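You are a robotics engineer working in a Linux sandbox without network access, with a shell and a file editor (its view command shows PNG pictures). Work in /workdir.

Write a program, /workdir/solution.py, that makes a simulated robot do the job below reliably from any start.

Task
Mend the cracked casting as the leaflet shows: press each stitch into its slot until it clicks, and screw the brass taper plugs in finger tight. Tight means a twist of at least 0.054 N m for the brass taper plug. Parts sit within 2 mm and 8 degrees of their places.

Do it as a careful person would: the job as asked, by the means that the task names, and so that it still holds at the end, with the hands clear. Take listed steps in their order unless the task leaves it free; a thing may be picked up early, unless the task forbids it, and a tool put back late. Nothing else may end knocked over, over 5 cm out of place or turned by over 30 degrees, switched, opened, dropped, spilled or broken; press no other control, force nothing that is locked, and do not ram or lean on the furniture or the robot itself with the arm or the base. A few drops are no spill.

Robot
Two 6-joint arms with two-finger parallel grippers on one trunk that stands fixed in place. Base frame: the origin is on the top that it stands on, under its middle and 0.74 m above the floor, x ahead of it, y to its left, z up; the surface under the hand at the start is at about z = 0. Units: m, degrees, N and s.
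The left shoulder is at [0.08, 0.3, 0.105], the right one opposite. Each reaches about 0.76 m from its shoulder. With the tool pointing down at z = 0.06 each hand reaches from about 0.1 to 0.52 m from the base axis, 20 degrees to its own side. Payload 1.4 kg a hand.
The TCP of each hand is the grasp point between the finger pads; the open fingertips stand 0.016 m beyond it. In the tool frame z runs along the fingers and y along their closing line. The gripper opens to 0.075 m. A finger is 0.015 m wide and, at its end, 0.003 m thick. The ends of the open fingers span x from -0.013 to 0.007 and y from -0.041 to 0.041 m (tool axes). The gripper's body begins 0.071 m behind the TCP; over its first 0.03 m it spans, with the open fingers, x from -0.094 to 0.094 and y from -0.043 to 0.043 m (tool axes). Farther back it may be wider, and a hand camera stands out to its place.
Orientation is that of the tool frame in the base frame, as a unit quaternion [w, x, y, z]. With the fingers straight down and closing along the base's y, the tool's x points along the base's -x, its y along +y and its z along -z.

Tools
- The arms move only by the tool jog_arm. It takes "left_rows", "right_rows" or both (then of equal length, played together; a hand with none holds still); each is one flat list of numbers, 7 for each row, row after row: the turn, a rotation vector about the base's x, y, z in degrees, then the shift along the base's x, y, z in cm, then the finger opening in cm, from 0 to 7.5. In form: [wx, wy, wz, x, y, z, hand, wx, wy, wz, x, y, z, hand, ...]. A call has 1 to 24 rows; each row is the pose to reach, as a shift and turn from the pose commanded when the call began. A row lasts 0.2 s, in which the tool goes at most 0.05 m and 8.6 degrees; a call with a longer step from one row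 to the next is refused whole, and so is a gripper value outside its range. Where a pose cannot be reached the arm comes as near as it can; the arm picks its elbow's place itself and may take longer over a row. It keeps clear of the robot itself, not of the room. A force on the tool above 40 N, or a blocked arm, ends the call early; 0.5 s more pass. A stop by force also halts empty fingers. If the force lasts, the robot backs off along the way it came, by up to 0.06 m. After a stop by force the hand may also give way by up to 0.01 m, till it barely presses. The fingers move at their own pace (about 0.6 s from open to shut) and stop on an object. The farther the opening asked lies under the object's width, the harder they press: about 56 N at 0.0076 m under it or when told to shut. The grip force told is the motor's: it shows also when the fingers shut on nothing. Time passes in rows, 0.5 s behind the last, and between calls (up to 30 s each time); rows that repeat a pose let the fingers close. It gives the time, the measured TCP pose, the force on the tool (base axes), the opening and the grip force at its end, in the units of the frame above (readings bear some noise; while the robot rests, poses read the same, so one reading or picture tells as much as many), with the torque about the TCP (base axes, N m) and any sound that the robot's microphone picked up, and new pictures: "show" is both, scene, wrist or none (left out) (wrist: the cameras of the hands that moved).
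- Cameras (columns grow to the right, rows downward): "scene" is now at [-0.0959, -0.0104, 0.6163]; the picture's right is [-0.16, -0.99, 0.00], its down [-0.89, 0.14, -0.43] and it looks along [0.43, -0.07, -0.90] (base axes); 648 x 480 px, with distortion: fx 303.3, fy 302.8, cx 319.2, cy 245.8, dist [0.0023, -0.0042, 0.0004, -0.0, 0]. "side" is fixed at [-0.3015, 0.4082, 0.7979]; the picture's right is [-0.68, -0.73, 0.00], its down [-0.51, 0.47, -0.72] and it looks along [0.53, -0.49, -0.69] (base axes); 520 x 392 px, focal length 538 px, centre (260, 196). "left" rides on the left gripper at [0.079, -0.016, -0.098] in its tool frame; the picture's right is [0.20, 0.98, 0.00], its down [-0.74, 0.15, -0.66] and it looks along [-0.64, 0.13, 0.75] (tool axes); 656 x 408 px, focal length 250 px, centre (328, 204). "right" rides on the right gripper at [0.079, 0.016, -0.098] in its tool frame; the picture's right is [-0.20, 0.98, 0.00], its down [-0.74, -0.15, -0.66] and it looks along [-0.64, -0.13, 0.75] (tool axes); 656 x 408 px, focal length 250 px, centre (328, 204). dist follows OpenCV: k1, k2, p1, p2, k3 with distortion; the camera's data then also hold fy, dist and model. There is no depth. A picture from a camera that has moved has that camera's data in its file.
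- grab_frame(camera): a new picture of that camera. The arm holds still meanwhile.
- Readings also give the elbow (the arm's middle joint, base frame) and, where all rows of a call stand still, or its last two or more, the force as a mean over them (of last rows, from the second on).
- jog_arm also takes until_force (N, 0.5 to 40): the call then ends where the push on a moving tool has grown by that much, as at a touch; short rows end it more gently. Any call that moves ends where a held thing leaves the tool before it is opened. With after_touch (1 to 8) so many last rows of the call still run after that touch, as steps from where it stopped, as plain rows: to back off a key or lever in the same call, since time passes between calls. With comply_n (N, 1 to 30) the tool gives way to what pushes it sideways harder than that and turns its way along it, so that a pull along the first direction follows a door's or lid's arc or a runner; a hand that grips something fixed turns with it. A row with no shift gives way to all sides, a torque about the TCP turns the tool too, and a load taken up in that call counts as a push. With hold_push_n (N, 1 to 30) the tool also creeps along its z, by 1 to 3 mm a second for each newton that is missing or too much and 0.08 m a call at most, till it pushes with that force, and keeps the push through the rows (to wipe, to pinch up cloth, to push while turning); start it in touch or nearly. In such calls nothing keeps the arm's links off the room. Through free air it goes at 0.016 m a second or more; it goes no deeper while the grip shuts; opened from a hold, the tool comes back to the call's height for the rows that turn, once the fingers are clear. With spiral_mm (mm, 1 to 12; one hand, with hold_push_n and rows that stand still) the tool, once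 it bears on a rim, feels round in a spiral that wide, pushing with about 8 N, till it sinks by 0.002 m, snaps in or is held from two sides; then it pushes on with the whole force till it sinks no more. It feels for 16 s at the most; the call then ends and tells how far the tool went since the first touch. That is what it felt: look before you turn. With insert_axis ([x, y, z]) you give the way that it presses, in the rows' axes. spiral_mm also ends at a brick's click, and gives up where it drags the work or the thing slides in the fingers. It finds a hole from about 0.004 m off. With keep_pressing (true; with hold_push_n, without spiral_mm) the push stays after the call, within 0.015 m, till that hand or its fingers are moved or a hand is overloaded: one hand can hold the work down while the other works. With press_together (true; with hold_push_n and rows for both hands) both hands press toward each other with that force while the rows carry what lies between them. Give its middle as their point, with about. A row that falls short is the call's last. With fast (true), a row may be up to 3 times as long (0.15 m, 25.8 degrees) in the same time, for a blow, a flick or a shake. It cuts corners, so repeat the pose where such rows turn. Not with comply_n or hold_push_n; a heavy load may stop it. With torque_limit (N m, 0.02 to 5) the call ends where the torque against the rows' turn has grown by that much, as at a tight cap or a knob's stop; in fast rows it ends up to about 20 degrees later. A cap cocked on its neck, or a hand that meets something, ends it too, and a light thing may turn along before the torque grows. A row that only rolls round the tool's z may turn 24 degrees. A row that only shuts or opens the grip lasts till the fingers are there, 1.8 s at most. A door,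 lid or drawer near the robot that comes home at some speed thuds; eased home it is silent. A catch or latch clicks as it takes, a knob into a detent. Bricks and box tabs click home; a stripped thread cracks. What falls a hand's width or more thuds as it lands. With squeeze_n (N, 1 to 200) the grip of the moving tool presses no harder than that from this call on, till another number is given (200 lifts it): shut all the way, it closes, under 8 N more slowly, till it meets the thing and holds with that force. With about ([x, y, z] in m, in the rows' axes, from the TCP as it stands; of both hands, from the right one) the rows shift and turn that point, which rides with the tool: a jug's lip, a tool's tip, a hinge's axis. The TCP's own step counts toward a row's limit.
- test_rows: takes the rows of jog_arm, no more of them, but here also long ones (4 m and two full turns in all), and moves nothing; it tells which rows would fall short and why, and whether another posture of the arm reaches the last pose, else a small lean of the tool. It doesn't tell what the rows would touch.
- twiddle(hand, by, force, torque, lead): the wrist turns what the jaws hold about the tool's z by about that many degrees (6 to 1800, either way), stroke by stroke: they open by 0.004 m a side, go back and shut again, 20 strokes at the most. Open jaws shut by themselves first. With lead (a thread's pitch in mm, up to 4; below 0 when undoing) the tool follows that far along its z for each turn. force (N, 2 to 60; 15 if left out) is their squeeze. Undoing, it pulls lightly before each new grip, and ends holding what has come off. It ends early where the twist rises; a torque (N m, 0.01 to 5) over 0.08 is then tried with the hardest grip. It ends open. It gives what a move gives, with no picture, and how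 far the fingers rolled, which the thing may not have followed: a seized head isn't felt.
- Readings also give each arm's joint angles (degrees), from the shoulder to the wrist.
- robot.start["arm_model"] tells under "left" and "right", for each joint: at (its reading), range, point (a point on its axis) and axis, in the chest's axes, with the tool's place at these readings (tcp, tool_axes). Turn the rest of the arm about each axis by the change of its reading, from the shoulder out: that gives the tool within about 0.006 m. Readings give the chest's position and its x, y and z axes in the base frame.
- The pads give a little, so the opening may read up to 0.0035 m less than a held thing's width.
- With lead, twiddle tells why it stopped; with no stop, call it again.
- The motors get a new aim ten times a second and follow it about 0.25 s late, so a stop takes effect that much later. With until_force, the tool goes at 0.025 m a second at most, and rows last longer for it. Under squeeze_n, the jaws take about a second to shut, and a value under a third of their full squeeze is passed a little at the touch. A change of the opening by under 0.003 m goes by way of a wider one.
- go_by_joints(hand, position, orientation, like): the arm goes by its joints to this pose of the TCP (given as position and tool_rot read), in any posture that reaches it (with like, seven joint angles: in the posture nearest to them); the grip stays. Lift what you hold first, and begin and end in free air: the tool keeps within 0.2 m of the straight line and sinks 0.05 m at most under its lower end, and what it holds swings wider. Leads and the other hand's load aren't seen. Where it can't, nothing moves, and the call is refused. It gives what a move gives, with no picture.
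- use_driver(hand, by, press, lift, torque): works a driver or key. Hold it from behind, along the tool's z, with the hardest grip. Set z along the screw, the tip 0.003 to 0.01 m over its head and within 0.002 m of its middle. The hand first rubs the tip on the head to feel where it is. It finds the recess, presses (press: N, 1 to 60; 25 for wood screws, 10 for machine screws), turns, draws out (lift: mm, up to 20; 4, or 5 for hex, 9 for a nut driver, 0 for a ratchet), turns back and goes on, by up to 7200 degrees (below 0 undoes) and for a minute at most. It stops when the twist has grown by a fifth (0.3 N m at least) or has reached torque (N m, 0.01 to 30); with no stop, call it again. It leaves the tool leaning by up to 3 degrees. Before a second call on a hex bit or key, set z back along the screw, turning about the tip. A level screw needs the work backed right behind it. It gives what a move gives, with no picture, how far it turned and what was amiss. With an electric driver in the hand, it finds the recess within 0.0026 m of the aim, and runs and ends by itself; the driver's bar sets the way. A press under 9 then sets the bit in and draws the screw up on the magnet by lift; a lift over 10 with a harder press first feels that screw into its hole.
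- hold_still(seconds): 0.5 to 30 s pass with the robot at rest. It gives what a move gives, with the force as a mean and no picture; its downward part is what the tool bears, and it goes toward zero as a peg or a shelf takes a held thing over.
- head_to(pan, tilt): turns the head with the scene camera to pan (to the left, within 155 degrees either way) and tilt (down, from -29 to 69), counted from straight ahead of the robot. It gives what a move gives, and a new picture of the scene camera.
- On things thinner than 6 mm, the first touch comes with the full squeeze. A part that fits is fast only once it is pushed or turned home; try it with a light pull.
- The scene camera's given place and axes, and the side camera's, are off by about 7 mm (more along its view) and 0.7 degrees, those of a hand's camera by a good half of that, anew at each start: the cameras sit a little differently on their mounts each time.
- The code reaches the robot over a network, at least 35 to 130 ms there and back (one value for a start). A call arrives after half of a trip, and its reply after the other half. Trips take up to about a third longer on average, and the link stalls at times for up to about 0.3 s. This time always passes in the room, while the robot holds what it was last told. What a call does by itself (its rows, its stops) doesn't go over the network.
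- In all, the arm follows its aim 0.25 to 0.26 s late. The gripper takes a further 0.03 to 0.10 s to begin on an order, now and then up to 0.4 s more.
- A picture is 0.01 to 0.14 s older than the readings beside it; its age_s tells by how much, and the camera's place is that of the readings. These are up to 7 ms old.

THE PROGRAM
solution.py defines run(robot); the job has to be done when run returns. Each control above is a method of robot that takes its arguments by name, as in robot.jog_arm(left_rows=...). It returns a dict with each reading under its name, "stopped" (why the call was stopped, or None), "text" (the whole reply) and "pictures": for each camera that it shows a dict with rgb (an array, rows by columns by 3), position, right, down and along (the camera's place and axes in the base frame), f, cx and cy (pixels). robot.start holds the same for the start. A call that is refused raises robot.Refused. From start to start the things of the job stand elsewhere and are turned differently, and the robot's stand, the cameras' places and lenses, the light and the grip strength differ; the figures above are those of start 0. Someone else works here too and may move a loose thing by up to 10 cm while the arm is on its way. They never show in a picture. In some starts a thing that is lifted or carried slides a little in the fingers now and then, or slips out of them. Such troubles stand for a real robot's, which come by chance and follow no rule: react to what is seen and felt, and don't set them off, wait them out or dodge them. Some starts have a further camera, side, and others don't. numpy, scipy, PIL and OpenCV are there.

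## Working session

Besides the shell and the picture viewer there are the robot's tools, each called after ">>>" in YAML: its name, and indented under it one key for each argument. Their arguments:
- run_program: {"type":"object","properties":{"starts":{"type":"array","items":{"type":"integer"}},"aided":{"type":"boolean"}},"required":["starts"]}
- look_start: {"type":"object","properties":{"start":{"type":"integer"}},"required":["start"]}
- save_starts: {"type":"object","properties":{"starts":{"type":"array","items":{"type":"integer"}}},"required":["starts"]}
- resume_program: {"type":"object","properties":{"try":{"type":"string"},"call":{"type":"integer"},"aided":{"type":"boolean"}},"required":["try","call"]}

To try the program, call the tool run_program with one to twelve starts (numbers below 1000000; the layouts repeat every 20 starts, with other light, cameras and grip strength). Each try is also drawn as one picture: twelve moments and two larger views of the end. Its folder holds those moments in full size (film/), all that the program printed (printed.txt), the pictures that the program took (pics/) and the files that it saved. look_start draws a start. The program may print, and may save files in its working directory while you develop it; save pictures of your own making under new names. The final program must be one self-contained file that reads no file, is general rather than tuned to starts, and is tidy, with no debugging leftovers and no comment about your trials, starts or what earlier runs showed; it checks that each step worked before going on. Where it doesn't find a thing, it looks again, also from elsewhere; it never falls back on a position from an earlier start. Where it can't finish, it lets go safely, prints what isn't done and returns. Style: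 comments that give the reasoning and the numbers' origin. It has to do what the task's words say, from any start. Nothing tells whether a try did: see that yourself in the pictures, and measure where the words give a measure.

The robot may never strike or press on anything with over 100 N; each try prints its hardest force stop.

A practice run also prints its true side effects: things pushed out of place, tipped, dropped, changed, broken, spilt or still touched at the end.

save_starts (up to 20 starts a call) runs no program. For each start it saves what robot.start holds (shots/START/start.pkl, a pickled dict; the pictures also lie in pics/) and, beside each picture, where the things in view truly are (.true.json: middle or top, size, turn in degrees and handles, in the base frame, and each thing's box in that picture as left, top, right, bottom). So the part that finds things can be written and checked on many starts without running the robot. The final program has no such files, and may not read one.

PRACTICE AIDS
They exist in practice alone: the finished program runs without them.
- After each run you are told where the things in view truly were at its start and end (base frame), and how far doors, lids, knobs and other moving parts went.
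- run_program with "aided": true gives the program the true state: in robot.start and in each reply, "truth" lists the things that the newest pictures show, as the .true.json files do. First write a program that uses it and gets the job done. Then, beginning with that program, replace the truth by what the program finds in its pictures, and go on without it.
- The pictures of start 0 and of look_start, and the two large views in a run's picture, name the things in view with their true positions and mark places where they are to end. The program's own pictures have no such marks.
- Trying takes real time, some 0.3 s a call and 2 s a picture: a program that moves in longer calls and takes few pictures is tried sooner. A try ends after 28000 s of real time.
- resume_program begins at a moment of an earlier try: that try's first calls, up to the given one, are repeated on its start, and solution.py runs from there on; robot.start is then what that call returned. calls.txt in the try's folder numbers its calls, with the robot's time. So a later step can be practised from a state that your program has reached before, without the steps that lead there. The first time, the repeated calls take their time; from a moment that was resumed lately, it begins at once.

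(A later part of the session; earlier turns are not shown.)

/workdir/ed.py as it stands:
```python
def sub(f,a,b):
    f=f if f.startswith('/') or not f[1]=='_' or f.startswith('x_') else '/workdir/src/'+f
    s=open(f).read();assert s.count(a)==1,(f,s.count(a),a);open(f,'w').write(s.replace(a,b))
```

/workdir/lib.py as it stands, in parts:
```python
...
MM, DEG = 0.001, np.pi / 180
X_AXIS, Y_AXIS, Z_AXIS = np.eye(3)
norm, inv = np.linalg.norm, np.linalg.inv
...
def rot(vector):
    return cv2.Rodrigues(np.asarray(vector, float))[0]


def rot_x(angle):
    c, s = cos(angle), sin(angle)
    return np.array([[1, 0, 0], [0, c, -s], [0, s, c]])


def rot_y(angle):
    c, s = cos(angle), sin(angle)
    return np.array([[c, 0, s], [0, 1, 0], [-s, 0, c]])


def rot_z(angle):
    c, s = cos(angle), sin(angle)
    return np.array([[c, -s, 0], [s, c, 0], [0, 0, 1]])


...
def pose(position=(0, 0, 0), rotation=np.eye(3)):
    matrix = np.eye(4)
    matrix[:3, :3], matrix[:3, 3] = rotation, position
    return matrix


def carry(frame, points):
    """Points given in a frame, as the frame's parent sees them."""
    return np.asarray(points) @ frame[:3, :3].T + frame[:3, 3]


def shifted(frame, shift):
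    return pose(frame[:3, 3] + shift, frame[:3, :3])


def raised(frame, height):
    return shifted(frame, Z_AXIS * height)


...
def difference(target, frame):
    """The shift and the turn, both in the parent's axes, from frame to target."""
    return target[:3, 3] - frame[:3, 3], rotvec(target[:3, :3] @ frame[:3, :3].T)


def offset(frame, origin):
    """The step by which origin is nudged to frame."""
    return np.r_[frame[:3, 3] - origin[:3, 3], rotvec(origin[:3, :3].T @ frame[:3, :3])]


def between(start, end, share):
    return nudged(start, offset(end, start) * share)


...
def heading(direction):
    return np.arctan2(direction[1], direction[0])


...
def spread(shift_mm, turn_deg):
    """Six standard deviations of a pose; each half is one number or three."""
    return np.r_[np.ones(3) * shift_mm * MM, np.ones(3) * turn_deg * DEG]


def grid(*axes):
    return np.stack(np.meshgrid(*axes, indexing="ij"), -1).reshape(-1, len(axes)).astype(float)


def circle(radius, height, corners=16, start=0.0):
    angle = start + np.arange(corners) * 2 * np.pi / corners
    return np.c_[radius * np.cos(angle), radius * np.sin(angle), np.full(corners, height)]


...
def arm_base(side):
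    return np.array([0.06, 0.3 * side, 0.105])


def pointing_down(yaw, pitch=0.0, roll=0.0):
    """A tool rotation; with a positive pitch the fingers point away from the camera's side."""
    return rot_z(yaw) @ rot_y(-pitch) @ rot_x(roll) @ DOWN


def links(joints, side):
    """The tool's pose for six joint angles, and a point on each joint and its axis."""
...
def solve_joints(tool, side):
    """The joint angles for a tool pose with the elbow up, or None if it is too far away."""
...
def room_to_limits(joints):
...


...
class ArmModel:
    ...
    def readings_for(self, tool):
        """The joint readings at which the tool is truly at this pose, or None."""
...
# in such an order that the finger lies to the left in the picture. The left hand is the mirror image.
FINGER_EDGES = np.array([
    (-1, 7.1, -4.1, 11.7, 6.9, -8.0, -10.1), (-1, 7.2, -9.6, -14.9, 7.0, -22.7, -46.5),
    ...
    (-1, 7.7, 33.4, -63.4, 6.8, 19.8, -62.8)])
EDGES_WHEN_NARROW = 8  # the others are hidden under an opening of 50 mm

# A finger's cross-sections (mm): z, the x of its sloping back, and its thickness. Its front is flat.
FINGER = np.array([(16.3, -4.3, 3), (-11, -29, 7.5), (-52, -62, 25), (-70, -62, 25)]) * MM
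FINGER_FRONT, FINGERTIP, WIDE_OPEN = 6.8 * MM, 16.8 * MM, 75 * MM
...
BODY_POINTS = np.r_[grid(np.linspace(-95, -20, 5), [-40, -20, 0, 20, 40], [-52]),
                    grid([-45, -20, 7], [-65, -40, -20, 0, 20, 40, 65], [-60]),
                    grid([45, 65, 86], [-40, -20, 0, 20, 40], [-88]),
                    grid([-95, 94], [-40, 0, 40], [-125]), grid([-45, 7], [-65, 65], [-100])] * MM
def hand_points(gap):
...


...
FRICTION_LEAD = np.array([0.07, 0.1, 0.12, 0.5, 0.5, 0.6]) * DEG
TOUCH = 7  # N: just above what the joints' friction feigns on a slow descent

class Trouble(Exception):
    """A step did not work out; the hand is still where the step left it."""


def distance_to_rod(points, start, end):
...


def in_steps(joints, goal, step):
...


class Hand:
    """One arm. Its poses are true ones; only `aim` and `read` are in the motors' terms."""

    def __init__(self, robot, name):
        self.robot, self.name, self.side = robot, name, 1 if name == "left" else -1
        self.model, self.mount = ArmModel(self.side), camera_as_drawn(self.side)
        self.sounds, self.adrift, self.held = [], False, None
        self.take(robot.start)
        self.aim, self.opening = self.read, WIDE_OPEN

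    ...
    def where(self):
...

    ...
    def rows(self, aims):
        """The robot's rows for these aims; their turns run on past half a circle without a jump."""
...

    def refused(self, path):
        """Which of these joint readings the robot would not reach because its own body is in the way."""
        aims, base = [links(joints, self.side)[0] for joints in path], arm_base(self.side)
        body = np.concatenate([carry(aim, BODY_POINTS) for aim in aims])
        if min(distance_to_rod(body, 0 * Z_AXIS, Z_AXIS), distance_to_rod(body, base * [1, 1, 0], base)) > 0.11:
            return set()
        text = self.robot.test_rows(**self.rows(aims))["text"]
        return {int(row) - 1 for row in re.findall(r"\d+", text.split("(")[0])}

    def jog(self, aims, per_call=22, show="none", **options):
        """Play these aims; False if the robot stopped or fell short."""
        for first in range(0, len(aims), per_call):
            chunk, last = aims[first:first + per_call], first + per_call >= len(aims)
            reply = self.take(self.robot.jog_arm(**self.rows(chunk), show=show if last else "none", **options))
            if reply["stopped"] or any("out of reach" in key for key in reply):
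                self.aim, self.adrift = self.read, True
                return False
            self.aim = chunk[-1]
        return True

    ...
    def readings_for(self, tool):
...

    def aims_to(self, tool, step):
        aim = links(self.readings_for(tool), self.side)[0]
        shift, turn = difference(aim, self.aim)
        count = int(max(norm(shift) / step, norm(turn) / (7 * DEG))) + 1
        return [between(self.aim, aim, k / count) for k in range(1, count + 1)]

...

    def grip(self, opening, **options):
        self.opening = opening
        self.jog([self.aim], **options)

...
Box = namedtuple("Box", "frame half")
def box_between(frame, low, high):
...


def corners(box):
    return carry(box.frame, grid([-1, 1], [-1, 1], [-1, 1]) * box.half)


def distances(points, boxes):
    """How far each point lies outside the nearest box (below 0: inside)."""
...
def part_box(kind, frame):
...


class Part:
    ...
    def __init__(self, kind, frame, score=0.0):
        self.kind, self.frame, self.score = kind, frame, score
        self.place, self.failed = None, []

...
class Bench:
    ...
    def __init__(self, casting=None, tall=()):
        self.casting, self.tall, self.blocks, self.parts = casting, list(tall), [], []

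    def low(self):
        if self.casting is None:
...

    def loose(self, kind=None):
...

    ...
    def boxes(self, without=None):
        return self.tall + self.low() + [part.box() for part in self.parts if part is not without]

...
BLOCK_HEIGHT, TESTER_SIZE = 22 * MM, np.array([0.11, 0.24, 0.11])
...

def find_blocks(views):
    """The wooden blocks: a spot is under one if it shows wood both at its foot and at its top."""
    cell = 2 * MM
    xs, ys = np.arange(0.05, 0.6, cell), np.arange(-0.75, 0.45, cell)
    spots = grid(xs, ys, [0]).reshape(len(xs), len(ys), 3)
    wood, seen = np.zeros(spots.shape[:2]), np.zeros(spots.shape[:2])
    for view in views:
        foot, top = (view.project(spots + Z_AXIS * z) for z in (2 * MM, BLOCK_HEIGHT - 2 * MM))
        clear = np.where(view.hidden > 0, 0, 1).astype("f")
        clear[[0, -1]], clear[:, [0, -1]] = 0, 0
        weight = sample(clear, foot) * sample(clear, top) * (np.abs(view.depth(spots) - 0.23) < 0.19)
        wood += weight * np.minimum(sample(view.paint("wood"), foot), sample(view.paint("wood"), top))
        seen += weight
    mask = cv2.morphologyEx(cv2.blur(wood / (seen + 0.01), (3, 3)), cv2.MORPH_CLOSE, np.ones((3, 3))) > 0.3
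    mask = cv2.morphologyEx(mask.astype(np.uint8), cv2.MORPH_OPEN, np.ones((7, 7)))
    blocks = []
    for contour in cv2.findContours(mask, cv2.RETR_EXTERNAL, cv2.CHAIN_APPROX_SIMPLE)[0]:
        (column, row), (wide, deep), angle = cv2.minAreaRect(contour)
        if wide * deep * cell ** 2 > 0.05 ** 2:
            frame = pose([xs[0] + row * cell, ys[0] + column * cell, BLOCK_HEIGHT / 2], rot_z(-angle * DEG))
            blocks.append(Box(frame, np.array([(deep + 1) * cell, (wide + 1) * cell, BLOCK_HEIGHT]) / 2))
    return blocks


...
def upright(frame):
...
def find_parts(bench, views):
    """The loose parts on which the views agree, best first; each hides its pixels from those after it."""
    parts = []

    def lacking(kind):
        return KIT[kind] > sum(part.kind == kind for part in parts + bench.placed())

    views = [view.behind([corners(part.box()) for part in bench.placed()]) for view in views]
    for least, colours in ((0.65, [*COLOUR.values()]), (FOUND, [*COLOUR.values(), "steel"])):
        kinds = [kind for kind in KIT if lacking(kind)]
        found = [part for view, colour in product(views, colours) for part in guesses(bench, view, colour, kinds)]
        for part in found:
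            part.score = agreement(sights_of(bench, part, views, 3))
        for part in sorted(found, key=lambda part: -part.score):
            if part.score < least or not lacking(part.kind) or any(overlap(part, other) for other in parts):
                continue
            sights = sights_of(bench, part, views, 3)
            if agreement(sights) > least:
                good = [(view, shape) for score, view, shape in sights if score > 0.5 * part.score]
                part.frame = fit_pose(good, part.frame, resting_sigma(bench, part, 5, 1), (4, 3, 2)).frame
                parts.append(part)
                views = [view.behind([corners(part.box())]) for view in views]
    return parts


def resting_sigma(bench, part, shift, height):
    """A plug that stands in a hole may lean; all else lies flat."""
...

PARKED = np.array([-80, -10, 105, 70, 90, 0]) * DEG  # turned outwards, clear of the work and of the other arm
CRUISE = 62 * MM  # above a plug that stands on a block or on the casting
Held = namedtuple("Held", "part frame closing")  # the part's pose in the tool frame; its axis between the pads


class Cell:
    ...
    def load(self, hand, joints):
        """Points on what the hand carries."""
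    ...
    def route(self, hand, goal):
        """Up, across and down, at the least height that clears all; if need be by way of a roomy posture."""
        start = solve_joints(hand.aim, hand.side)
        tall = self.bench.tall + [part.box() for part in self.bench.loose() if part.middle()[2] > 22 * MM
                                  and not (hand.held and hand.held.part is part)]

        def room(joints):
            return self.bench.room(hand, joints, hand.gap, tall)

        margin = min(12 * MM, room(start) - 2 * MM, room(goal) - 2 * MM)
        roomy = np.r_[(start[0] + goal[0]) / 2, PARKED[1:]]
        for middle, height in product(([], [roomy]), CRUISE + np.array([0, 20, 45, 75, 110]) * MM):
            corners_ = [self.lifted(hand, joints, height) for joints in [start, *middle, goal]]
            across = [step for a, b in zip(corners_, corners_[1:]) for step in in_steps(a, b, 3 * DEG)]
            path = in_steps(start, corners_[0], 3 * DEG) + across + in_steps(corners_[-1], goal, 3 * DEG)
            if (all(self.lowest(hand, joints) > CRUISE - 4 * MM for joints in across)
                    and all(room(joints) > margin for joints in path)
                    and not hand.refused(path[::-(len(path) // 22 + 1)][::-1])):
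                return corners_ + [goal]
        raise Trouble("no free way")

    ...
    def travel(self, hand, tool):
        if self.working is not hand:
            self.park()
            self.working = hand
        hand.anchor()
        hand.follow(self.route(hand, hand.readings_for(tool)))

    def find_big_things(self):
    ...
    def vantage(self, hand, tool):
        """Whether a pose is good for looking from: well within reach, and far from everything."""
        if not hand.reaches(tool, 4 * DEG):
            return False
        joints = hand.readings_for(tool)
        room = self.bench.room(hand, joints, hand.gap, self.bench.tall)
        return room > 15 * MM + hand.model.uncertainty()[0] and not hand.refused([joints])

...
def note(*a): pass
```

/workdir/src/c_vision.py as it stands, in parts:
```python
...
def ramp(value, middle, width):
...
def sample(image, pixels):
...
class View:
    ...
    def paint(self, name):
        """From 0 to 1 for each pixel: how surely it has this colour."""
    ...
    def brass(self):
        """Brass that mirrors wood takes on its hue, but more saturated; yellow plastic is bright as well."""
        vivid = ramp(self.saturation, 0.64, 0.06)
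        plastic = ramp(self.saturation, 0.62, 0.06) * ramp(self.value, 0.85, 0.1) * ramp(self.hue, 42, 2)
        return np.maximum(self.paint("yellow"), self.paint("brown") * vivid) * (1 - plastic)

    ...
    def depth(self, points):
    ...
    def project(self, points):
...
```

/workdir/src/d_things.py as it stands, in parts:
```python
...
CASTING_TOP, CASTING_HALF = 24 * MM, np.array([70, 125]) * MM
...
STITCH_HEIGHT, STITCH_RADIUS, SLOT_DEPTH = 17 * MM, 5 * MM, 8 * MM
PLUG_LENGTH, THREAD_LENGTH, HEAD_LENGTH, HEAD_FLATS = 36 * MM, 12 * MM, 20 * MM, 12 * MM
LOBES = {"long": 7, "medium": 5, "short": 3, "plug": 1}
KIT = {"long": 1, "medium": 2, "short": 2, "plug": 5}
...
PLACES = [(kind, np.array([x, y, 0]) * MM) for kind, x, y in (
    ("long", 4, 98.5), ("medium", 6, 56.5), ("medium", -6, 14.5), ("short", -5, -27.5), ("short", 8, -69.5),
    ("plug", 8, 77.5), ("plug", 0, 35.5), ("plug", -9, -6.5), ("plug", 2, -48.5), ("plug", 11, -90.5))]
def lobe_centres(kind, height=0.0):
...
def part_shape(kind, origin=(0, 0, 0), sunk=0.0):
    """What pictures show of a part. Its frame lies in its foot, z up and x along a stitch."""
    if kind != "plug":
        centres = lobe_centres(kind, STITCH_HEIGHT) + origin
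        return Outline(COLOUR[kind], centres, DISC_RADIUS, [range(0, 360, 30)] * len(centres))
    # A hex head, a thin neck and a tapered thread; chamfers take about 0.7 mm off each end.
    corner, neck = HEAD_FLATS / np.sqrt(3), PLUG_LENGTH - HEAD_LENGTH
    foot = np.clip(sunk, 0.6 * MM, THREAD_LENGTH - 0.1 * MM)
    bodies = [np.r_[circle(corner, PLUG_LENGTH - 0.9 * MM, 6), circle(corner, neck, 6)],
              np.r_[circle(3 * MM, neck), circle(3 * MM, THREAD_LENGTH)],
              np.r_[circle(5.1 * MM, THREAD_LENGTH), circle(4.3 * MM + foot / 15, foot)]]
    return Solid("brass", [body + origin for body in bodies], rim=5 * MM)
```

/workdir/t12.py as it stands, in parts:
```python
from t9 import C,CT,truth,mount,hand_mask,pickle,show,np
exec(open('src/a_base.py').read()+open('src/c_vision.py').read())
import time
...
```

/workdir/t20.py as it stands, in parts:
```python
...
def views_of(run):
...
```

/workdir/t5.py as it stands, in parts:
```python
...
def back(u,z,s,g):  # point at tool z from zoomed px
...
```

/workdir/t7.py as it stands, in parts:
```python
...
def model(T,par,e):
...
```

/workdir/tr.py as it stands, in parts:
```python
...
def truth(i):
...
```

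View /workdir/v/a.png

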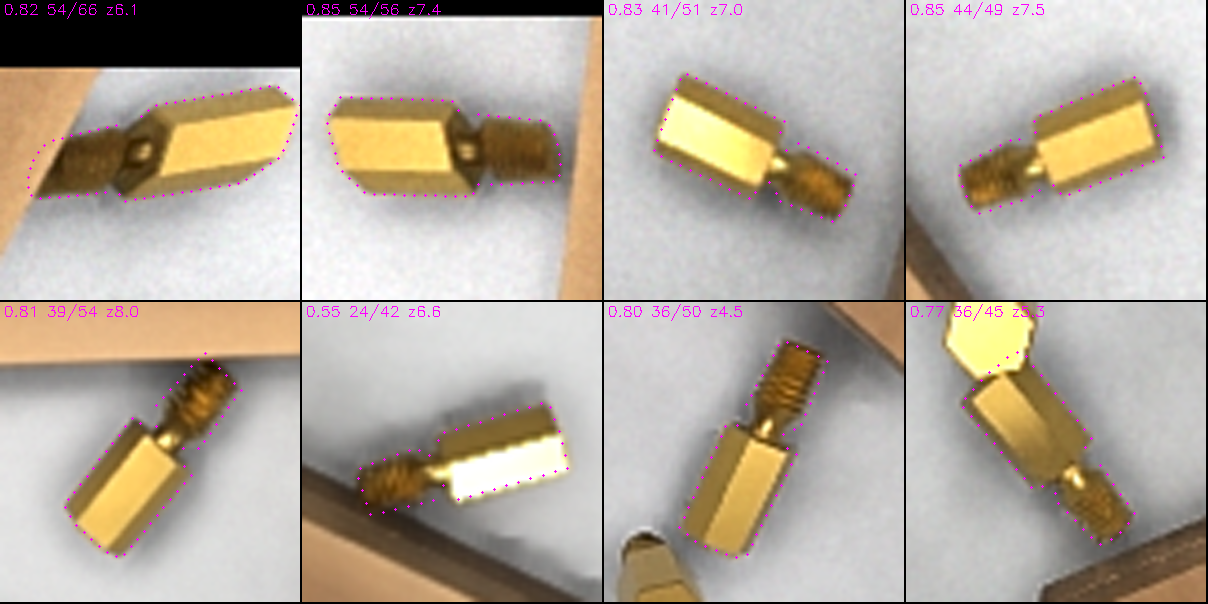

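```bash
cd /workdir && python3 - <<'E'
from ed import sub
import re
sub('c_vision.py','''        return np.maximum(self.paint("yellow"), self.paint("brown") * vivid) * (1 - plastic)''','''        mask = np.maximum(self.paint("yellow"), self.paint("brown") * vivid) * (1 - plastic)
        glint = cv2.morphologyEx(mask, cv2.MORPH_CLOSE, np.ones((9, 9))) * ramp(self.value, 1.15, 0.1)
        return np.maximum(mask, glint * (1 - plastic))''')
sub('d_things.py','36 * MM, 12 * MM, 20 * MM, 12 * MM','36 * MM, 10.5 * MM, 20 * MM, 12 * MM')
sub('d_things.py','''circle(corner, neck, 6)],
              np.r_[circle(3 * MM, neck), circle(3 * MM, THREAD_LENGTH)],
              np.r_[circle(5.1 * MM, THREAD_LENGTH), circle(4.3 * MM + foot / 15, foot)]]''','''circle(corner, neck, 6)],
              np.r_[circle(3 * MM, neck), circle(3 * MM, THREAD_LENGTH)],
              np.r_[circle(3 * MM, 13 * MM), circle(5 * MM, THREAD_LENGTH), circle(4.3 * MM + foot / 15, foot)]]''')
sub('d_things.py','''LOBES = {''','''THREAD_PITCH, SEATED_FOOT = 1.5 * MM, 13.5 * MM  # the foot's height at which the taper binds
LOBES = {''')
sub('i_find.py','resting_sigma(bench, part, 5, 1)','resting_sigma(bench, part, 5, 0.15)')
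s=open('src/e_gripper.py').read()
a=s.index('FINGER_EDGES = np.array([')+len('FINGER_EDGES = np.array(');b=s.index('])\nEDGES_WHEN')+1
E=eval(s[a:b]);E=[(e[0],e[1],round(e[2]+.7,1),e[3],e[4],round(e[5]+.7,1),e[6]) for e in E]
t='[\n'+',\n'.join('    '+', '.join(str(e) for e in E[i:i+2]) for i in range(0,len(E),2))+']'
open('src/e_gripper.py','w').write(s[:a]+t+s[b:])

s=open('src/f_hand.py').read()
a=s.index('    def refused(self');b=s.index('    def jog(')
s=s[:a]+'''    def near_body(self, path):
        body = np.concatenate([carry(links(joints, self.side)[0], BODY_POINTS) for joints in path])
        base = arm_base(self.side)
        return min(distance_to_rod(body, 0 * Z_AXIS, Z_AXIS), distance_to_rod(body, base * [1, 1, 0], base)) < 0.11

    def refused(self, path):
        """The indices of those joint readings that the robot says it would fall short of."""
        text = self.robot.test_rows(**self.rows([links(joints, self.side)[0] for joints in path]))["text"]
        return {int(row) - 1 for row in re.findall(r"\\d+", text.split("(")[0])}

    def may_pass(self, path):
        """Whether the robot's guard against its own mast and base lets the arm go along a path."""
        path = path[::-(len(path) // 22 + 1)][::-1]
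        return not (self.near_body(path) and self.refused(path))

    def may_stand(self, tool):
        """Whether that guard allows a pose, even if it should turn out 4 mm nearer to the mast or base."""
        body = min(np.zeros(3), arm_base(self.side), key=lambda axis: norm((axis - tool[:3, 3])[:2]))
        inward = rot_z(heading(body - tool[:3, 3]))[:, 0] * 4 * MM
        poses = [self.model.readings_for(shifted(tool, inward + Z_AXIS * z)) for z in (HOVER, 0)]
        if any(joints is None for joints in poses) or not self.near_body(poses):
            return True
        via = np.r_[poses[0][0], PARKED[1:]]
        path = [*np.linspace(self.joints, via, 7)[1:], *np.linspace(via, poses[0], 6)[1:], poses[1]]
        return not self.refused(path) & {len(path) - 2, len(path) - 1}

'''+s[b:]
a=s.index('    def aims_to(self');b=s.index('    def grip(self')
s=s[:a]+'''    def aim_at(self, tool, extra=0.0):
        """An aim that leads each joint towards a pose by what its friction holds it back."""
        goal = self.readings_for(tool)
        error = goal - self.joints
        return links(goal + FRICTION_LEAD * np.tanh(error / (0.15 * DEG)) + extra * error, self.side)[0]

    def aims_to(self, tool, step):
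        shift, turn = difference(tool, self.goal)
        count = int(max(norm(shift) / step, norm(turn) / (6 * DEG))) + 1
        start, self.goal = self.goal, tool
        return [self.aim_at(between(start, tool, k / count)) for k in range(1, count + 1)]

    def line(self, tool, step=10 * MM):
        if not self.jog(self.aims_to(tool, step)):
            raise Trouble("the hand was held up")

    def rise(self, height, step=8 * MM):
        self.line(raised(self.goal, height), step)

    def follow(self, waypoints):
        """Go by the joints, in rows of up to 35 mm and 8 degrees, with a rest at each corner."""
        aims, joints = [self.aim], solve_joints(self.aim, self.side)
        for goal in waypoints:
            fine = [links(step, self.side)[0] for step in in_steps(joints, goal, 0.25 * DEG)]
            for aim in fine:
                shift, turn = difference(aim, aims[-1])
                if norm(shift) > 32 * MM or norm(turn) > 7 * DEG:
                    aims.append(aim)
            aims, joints = aims + [fine[-1]] * (1 + (len(fine) > 1)), goal
        self.goal = self.model.tool(joints)
        if not self.jog(aims[1:]):
            raise Trouble("the arm was held up")

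    def settle(self, tool):
        """Come to within about half a millimetre of a pose."""
        way = self.aims_to(tool, 10 * MM)[:-1]
        for extra in (0, 0, 0.7):
            if not self.jog(way + [self.aim_at(tool, extra)] * 3):
                raise Trouble("the hand was held up")
            way = []
            if norm(difference(tool, self.where())[0]) < 0.5 * MM:
                break
        note("   settled", np.concatenate(difference(tool, self.where())) / spread(1, 1), extra)  # DEV

    def touch(self, tool, force=TOUCH, step=2.5 * MM):
        """Go slowly towards a pose; True if something was met on the way."""
        start, path = self.goal, [self.aim] + self.aims_to(tool, step)
        if self.jog(path[1:], until_force=force):
            return False
        if not self.reply["stopped"]:
            raise Trouble("out of reach")
        # After a touch the command lies on the rows' line, as far along as the tool got.
        shares = np.linspace(0, 1, 11)
        self.aim = min((between(a, b, share) for a, b in zip(path, path[1:]) for share in shares),
                       key=lambda aim: abs(aim[2, 3] - self.read[2, 3]))
        self.goal = between(start, tool, (self.where()[2, 3] - start[2, 3]) / (tool[2, 3] - start[2, 3]))
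        return True

'''+s[b:]
s=s.replace('''        self.aim, self.opening = self.read, WIDE_OPEN''','''        self.aim, self.goal, self.opening = self.read, self.where(), WIDE_OPEN''')
s=s.replace('''                self.aim, self.adrift = self.read, True''','''                self.aim, self.goal, self.adrift = self.read, self.where(), True''')
s=s.replace('''"""One arm. Its poses are true ones; only `aim` and `read` are in the motors' terms."""''','''"""One arm. Its poses, such as its last `goal`, are true ones; `aim` and `read` are the motors'."""''')
s=s.replace('''

class Trouble''','''PARKED = np.array([-80, -10, 105, 70, 90, 0]) * DEG  # turned outwards, clear of the work and of the other arm
HOVER = 28 * MM  # a hand arrives and leaves this far above where it works


class Trouble''',1)
open('src/f_hand.py','w').write(s)
sub('k_cell.py','''PARKED = np.array([-80, -10, 105, 70, 90, 0]) * DEG  # turned outwards, clear of the work and of the other arm
''','')
sub('k_cell.py','''                    and all(room(joints) > margin for joints in path)
                    and not hand.refused(path[::-(len(path) // 22 + 1)][::-1])):''','''                    and all(room(joints) > margin for joints in path) and hand.may_pass(path)):''')
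sub('k_cell.py','and not hand.refused([joints])','and hand.may_stand(tool)')
sub('k_cell.py','''        hand.follow(self.route(hand, hand.readings_for(tool)))
''','''        hand.follow(self.route(hand, hand.readings_for(tool)))
''')
E
cat > src/j_plan.py <<'E'
# ---------------------------------------------------------------- choosing grasps and moves

PAD = np.array([0.5 * MM, 0, FINGERTIP - 5 * MM])  # the spot of the pads that is laid on a part
TIP_CORNERS = grid([FINGER[0, 1], FINGER_FRONT], [0], [FINGERTIP])
ENTERED = 5.5 * MM  # a stitch is let go this deep in its slot, while the fingertips still clear the casting
PITCHES = np.array([0, 15, -15, 30, -30, -35, 40, 48, -45]) * DEG

# The tool's pose and the closing axis are in the part's frame; `low` grasps reach down to the table.
Grasp = namedtuple("Grasp", "tool closing width low cost")
Move = namedtuple("Move", "hand grasp opening target final")

# How far each finger stays off the part and off everything else: first with room to spare, then barely.
Ease = namedtuple("Ease", "slack margin")
ROOMY, TIGHT = Ease(8 * MM, 5 * MM), Ease(4.5 * MM, 1.5 * MM)


def up_axis(frame):
    """Which of a part's own axes points most nearly up."""
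    axis = np.argmax(np.abs(frame[2, :3]))
    return np.eye(3)[axis] * np.sign(frame[2, axis])


def holds(kind, frame):
    """Where a part can be pinched: closing axis, width, spot, least height of the fingertips, cost."""
    if kind == "plug" and upright(frame):
        return [(rot_z(turn * DEG)[:, 1], HEAD_FLATS, Z_AXIS * 31 * MM, 20 * MM, 0) for turn in (0, 60, 120)]
    if kind == "plug":
        return [(np.cross(up_axis(frame), Z_AXIS), 14 * MM, Z_AXIS * 27 * MM, 1.5 * MM, 0)]
    # Over a neck the pads bear on two lobes, so that the stitch lines up with them.
    lobes = lobe_centres(kind, 13.5 * MM)
    floor = 8.3 * MM if upright(frame) else 1.5 * MM
    return ([(Y_AXIS, 2 * STITCH_RADIUS, neck, floor, abs(neck[0]) / (10 * MM)) for neck in (lobes[1:] + lobes[:-1]) / 2]
            + [(X_AXIS, np.ptp(lobes[:, 0]) + 2 * STITCH_RADIUS, Z_AXIS * 12 * MM, 1.5 * MM, 3 + LOBES[kind] ** 2 / 8),
               (Z_AXIS, STITCH_HEIGHT, Z_AXIS * STITCH_HEIGHT / 2, 1.5 * MM, 2)])


def grasps(kind, frame):
    """All grasps of a resting part with the fingers closing level, the plainest first."""
    up, found = up_axis(frame), []
    bottom = (corners(part_box(kind, np.eye(4))) @ up).min() + (kind == "plug" and not upright(frame)) * 0.5 * MM
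    for (axis, width, spot, floor, cost), sign, pitch in product(holds(kind, frame), (1, -1), PITCHES):
        if abs(axis @ up) < 0.5:
            rotation = np.array([np.cross(up, sign * axis), sign * axis, -up]).T @ rot_y(-pitch)
            tool = pose(spot - rotation @ PAD, rotation)
            height = (carry(tool, TIP_CORNERS) @ up).min() - bottom
            tool = shifted(tool, up * max(0, floor - height))
            found.append(Grasp(tool, axis, width, max(height, floor) < 3 * MM, cost + abs(pitch) / (10 * DEG)))
    return sorted(found, key=lambda grasp: grasp.cost)


def place_frame(bench, index, foot):
    """The frame of a part in its place, with its foot at this height."""
    return bench.casting @ pose(PLACES[index][1] + Z_AXIS * (foot - CASTING_TOP))


def plug_grasp(hole, yaw):
    """The tool's pose when it holds the head of a plug that stands at `hole`."""
    rotation = pointing_down(yaw)
    return pose(hole[:3, 3] + Z_AXIS * 31 * MM - rotation @ PAD, rotation)


class Planner:
    """Finds the next move that brings a part towards its place: there at once, or to a better spot first."""

    def __init__(self, bench, hands, part, index):
        self.bench, self.hands, self.kind, self.index = bench, hands, part.kind, index
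        self.boxes, self.known = bench.boxes(without=part), {}
        self.spots = self.free_spots(part)

    def remember(self, key, compute):
        if key not in self.known:
            self.known[key] = compute()
        return self.known[key]

    def free_spots(self, part):
        """Bare spots of the table, roomy ones and those on the way to the casting first."""
        spots = self.bench.bare + Z_AXIS * 5 * MM
        room = distances(spots, self.boxes)
        way = norm(spots - self.bench.casting[:3, 3], axis=1) + norm(spots - part.middle(), axis=1)
        order = np.argsort(0.12 * way - np.minimum(room, 60 * MM))
        return self.bench.bare[[k for k in order if room[k] > 25 * MM]]

    def fits(self, hand, tool, opening, margin):
        """Whether the hand can come straight down to a pose without touching anything."""
        path = [hand.model.readings_for(raised(tool, z)) for z in (0, HOVER / 2, HOVER)]
        return (all(room_to_limits(joints) > 2 * DEG for joints in path)
                and all(self.bench.room(hand, joints, opening, self.boxes) > margin for joints in path)
                and hand.may_stand(tool))

    def can_pick(self, hand, frame, grasp, ease):
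        tool = frame @ grasp.tool
        tried = any(name == hand.name and (np.abs(offset(tool, failed)) < spread(6, 10)).all()
                    for name, failed in self.bench.failed)
        return not tried and self.fits(hand, tool, opening_for(grasp, ease), ease.margin)

    def stroke(self, hand):
        """The yaw at which the longest free clockwise stroke about the plug's hole begins, and its length."""
        holes = [place_frame(self.bench, self.index, foot) for foot in (SEATED_FOOT, CASTING_TOP)]
        out = heading(holes[0][:3, 3] - arm_base(hand.side))
        free = {turn: all(self.fits(hand, plug_grasp(hole, out + turn * DEG), 22 * MM, 4 * MM) for hole in holes)
                for turn in range(-105, 106, 15)}
        for length, middle in product((180, 120, 60), (0, 15, -15, 30, -30, 45, -45, 60, -60, 75, -75)):
            if all(free.get(turn) for turn in range(middle - length // 2, middle + length // 2 + 1, 15)):
                return out + (middle + length / 2) * DEG, length * DEG
        return None

    def target(self, hand, grasp):
        """Where a part so held stands on its place in the casting, if the hand can bring it there."""
        frame = place_frame(self.bench, self.index, CASTING_TOP)
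        if self.kind == "plug":
            stroke = self.remember(hand.name, lambda: self.stroke(hand))
            if stroke and grasp.cost == 0:
                return pose(frame[:3, 3], pointing_down(stroke[0]) @ grasp.tool[:3, :3].T)
        elif grasp.closing[1]:
            options = [frame @ pose(rotation=rot_z(turn)) for turn in (0, np.pi)]
            options = [frame for frame in options if self.fits(hand, raised(frame, -ENTERED) @ grasp.tool, 19 * MM, 2 * MM)]
            return max(options, key=lambda frame: room_to_limits(hand.readings_for(frame @ grasp.tool)), default=None)
        return None

    def direct(self, frame, ease):
        if frame[2, 2] > cos(6 * DEG):
            for grasp, hand in product(grasps(self.kind, frame), self.hands):
                target = self.remember((hand.name, grasp.tool.tobytes()), lambda: self.target(hand, grasp))
                if target is not None and self.can_pick(hand, frame, grasp, ease):
                    return Move(hand, grasp, opening_for(grasp, ease), target, True)
        return None

    def settings(self, up, grasp, to_upright):
        """The turns about the closing axis after which a held part can be set down, with the lean it then has.

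        A stitch rights itself from a lean of up to 30 degrees, a plug from hardly any.
        """
        side = np.cross(up, grasp.closing)
        for new_up, lean in product((up, side, -side), (0,) if self.kind == "plug" else (0, 10, -10)):
            if new_up[2] > 0.9 or not to_upright and new_up[2] > -0.9 and (new_up is up or self.kind == "short"):
                rest = np.array([np.cross(grasp.closing, new_up), grasp.closing, new_up])
                leaning = on_table(self.kind, rot_y(lean * DEG) @ rest)
                fingers, body = (carry(leaning @ grasp.tool, points)[:, 2].min() for points in hand_points(0))
                if fingers > 1.2 * MM and body > 4 * MM:
                    yield on_table(self.kind, rest), leaning

    def set_down(self, hand, grasp, opening, settings, good, count):
        """The first spot and yaw at which the hand can set the part down so that it rests in a good pose."""
        reach = norm(self.spots[:, :2] - arm_base(hand.side)[:2], axis=1)
        spots = self.spots[(reach > 0.17) & (reach < 0.4)]
        for (rest, leaning), spot, yaw in product(settings, spread_out(spots, count), range(0, 360, 30)):
            frame = pose(spot, rot_z(yaw * DEG))
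            room = distances(corners(part_box(self.kind, frame @ rest)), self.boxes).min()
            if room > 15 * MM and self.fits(hand, frame @ leaning @ grasp.tool, opening, 6 * MM) and good(frame @ rest):
                return frame @ leaning
        return None

    def relay(self, frame, ease, depth):
        """A move to the table after which `depth` more are enough; with 0, any that leaves the part upright."""
        def good(rest):
            key = depth, (rest.round(4) + 0.0).tobytes()
            return depth == 0 or self.remember(
                key, lambda: self.direct(rest, ROOMY) if depth == 1 else self.relay(rest, ROOMY, 1))

        tried = 0
        for grasp, hand in product(grasps(self.kind, frame), self.hands):
            settings = list(self.settings(up_axis(frame), grasp, depth == 1))
            if settings and tried < 12 and self.can_pick(hand, frame, grasp, ease):
                opening, tried = opening_for(grasp, ease), tried + 1
                target = self.set_down(hand, grasp, opening, settings, good, 4 if depth == 2 else 12)
                if target is not None:
                    return Move(hand, grasp, opening, target, False)
        return None

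    def next_move(self, frame):
        return (self.direct(frame, ROOMY) or self.direct(frame, TIGHT)
                or self.relay(frame, ROOMY, 1) or self.relay(frame, TIGHT, 1)
                or self.relay(frame, ROOMY, 2) or self.relay(frame, TIGHT, 2))


def opening_for(grasp, ease):
    return min(grasp.width + 2 * ease.slack, WIDE_OPEN)


def on_table(kind, rotation):
    """A part so turned, with its middle over the origin and its lowest corner on the table."""
    box = corners(part_box(kind, pose(rotation=rotation)))
    return pose(-np.r_[box.mean(0)[:2], box[:, 2].min()], rotation)


def spread_out(spots, count):
    """The first few spots that are at least 40 mm apart."""
    kept = []
    for spot in spots:
        if len(kept) < count and all(norm(spot - other) > 40 * MM for other in kept):
            kept.append(spot)
    return kept


E
python3 - <<'E'
from ed import sub
s=open('/workdir/src/h_scene.py').read()
s=s[:s.index('def find_blocks')]+'''CELL = 2 * MM
MAP_X, MAP_Y = np.arange(0.05, 0.6, CELL), np.arange(-0.75, 0.45, CELL)


def top_view(views, paint, heights):
    """A map of the share of views in which each spot has a colour at all these heights, and of their number."""
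    spots = grid(MAP_X, MAP_Y, [0]).reshape(len(MAP_X), len(MAP_Y), 3)
    votes, seen = np.zeros(spots.shape[:2]), np.zeros(spots.shape[:2])
    for view in views:
        pixels = [view.project(spots + Z_AXIS * z) for z in heights]
        clear = np.where(view.hidden > 0, 0, 1).astype("f")
        clear[[0, -1]], clear[:, [0, -1]] = 0, 0
        weight = np.min([sample(clear, at) for at in pixels], 0) * (np.abs(view.depth(spots) - 0.23) < 0.19)
        votes += weight * np.min([sample(paint(view), at) for at in pixels], 0)
        seen += weight
    return votes / (seen + 0.01), seen


def find_blocks(views):
    """The wooden blocks: a spot is under one if it shows wood both at its foot and at its top."""
    wood = top_view(views, lambda view: view.paint("wood"), (2 * MM, BLOCK_HEIGHT - 2 * MM))[0]
    mask = cv2.morphologyEx(cv2.blur(wood, (3, 3)), cv2.MORPH_CLOSE, np.ones((3, 3))) > 0.3
    mask = cv2.morphologyEx(mask.astype(np.uint8), cv2.MORPH_OPEN, np.ones((7, 7)))
    blocks = []
    for contour in cv2.findContours(mask, cv2.RETR_EXTERNAL, cv2.CHAIN_APPROX_SIMPLE)[0]:
        (column, row), (wide, deep), angle = cv2.minAreaRect(contour)
        if wide * deep * CELL ** 2 > 0.05 ** 2:
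            frame = pose([MAP_X[0] + row * CELL, MAP_Y[0] + column * CELL, BLOCK_HEIGHT / 2], rot_z(-angle * DEG))
            blocks.append(Box(frame, np.array([(deep + 1) * CELL, (wide + 1) * CELL, BLOCK_HEIGHT]) / 2))
    return blocks


def find_bare_spots(views):
    """Spots on the table, 20 mm apart, with nothing dark or coloured within 30 mm."""
    things, seen = top_view(views, lambda view: np.maximum(view.paint("black"), ramp(view.saturation, 0.25, 0.1)), [3 * MM])
    free = cv2.distanceTransform(((things < 0.5) & (seen > 0.5)).astype(np.uint8), cv2.DIST_L2, 3) * CELL
    spots = grid(MAP_X[::10], MAP_Y[::10], [0])[free[::10, ::10].ravel() > 30 * MM]
    return spots[(spots[:, 0] > 0.14) & (np.abs(spots[:, 1]) < 0.6)]


'''
open('/workdir/src/h_scene.py','w').write(s)
sub('g_bench.py','''self.casting, self.tall, self.blocks, self.parts = casting, list(tall), [], []''','''self.casting, self.tall, self.blocks, self.parts = casting, list(tall), [], []
        self.bare = np.zeros((0, 3))  # spots where a part may be set down
        self.failed = []  # grasps that did not work: the hand's name and the tool's pose''')
sub('g_bench.py','''        self.place, self.failed = None, []''','''        self.place = None''')
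sub('g_bench.py','''        return self.tall + self.low() + [part.box() for part in self.parts if part is not without]''','''        return self.tall + self.low() + BASE_PLATES + [part.box() for part in self.parts if part is not without]''')
sub('g_bench.py','''def corners(box):''','''BASE_PLATES = [box_between(pose(arm_base(side) * [1, 1, 0]), [-0.04, -0.105, 0], [0.04, 0.105, 0.02]) for side in (1, -1)]


def corners(box):''')
E
python3 build.py; cat > t25.py <<'E'
from lib import *
import lib,time,sys,pickle
from tr import truth
np.set_printoptions(precision=0,suppress=True,linewidth=170)
KIND={'long stitch':'long','medium stitch':'medium','short stitch':'short','brass taper plug':'plug'}
class R:
    start=pickle.load(open('shots/0/start.pkl','rb'))
def refused(self,path):
    out=set();b=arm_base(self.side)
    for k,q in enumerate(path):
        P=carry(links(q,self.side)[0],BODY_POINTS)
        if distance_to_rod(P,0*Z_AXIS,Z_AXIS)<0.033 or distance_to_rod(P,b*[1,1,0],b)<0.062: out.add(k)
    return out
Hand.refused=refused
def frame_of(t,k,flip=1):
    a=t['yaw']*DEG;c=np.array(t['centre'])
    if t['tilt']<45: Rm=rot_z(a+(30 if k=='plug' else 90)*DEG)
    elif k=='plug': Rm=rot_z(a+np.pi/2*flip)@rot_x(np.pi/2)
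    elif c[2]<0.01: Rm=rot_z(a+np.pi/2)@rot_x(np.pi/2*flip)
    else: Rm=rot_z(a)@rot_y(np.pi/2*flip)
    F=on_table(k,Rm);return shifted(F,np.r_[c[:2],t['foot_top_z'][0]])
def bench_of(i,run=None):
    T=truth(i)
    if run:
        from t20 import views_of
        S,V,B,T=views_of(run);B.blocks=find_blocks(V);B.bare=find_bare_spots(V);B.parts=find_parts(B,V);return B
def tell(m,frame):
    T=frame@m.grasp.tool;T2=m.target@m.grasp.tool;p=lambda T:np.arcsin(-T[2,0])/DEG
    return '%s%s%d%s'%(m.hand.name[0],'xyz'[np.argmax(abs(m.grasp.closing))],p(T),'t' if m.opening-m.grasp.width<0.01 else '')+('' if m.final else '>%d@%d,%d'%(p(T2),*m.target[:2,3]/MM))
def play(B,hands):
    for idx,(kind,_) in enumerate(PLACES):
        part=B.loose(kind)[0];L=[];t=time.time()
        for n in range(4):
            m=Planner(B,hands,part,idx).next_move(part.frame)
            if m is None: L.append('NONE%s'%(part.middle()/MM));break
            L.append(tell(m,part.frame))
            if m.final: break
            u=up_axis(m.target);F=m.target;part.frame=shifted(on_table(kind,rot(np.cross(F[:3,:3]@u,Z_AXIS))@F[:3,:3]),part_box(kind,F).frame[:3,3]*[1,1,0])
        part.place=idx;part.frame=place_frame(B,idx,0.016 if kind!='plug' else 0.0135)
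        print(kind[0]+':'+' '.join(L)+('(%.0fs)'%(time.time()-t) if time.time()-t>3 else ''),end=' | ')
    print()
if __name__=='__main__':
  for r in ['018_start10']+['019_start%d'%i for i in (20,22,23,24,34)]:
    B=bench_of(0,r);print(r,len(B.bare),end=' ');play(B,[Hand(R,'right'),Hand(R,'left')])
E
python3 t25.py
```

```text
018_start10 357 l:ry0 | m:ly0 | m:lz0>0@374,142 lx48>-32@350,31 ry0 | s:ry0 | s:ry0 | p:ry-29>-29@150,-509 ry0 | p:NONE[ 174. -429.    6.] | p:ry0t | p:NONE[ 338. -419.    6.] | p:ry0 | 
019_start20 363 l:ry0 | m:ry0 | m:NONE[193. -45.   9.] | s:ly0>0@350,30 ry0 | s:ly0>0@350,30 ry0 | p:ry0 | p:lx29>29@330,10 ry0 | p:ry0 | p:ry0 | p:NONE[ 159. -261.    6.] | 
019_start22 577 l:ly0 | m:ly15 | m:ry15 | s:ly-15 | s:ly0>0@410,110 ry29 | p:ry0 | p:ry0 | p:NONE[ 270. -364.    6.] | p:ry0 | p:ry0 | 
019_start23 440 l:ly0 | m:ry0 | m:ry15 | s:ry0t | s:ly0 | p:rx-30t>-29@150,-449 ry0 | p:rx0 | p:ry0 | p:ry0 | p:rx0 | 
019_start24 337 l:ry0 | m:ry14 | m:ry-15 | s:ry0 | s:ly0>0@370,70 ry14 | p:ry0 | p:ry0 | p:ry0 | p:ry0 | p:ry0 | 
019_start34 464 l:ry0 | m:ly40 | m:ry0t | s:ry0 | s:ry0 | p:ry0t | p:ry0 | p:rx-10>0@210,-209 ry0 | p:rx0 | p:rx48t>-42@210,-449 ry0 | 
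```

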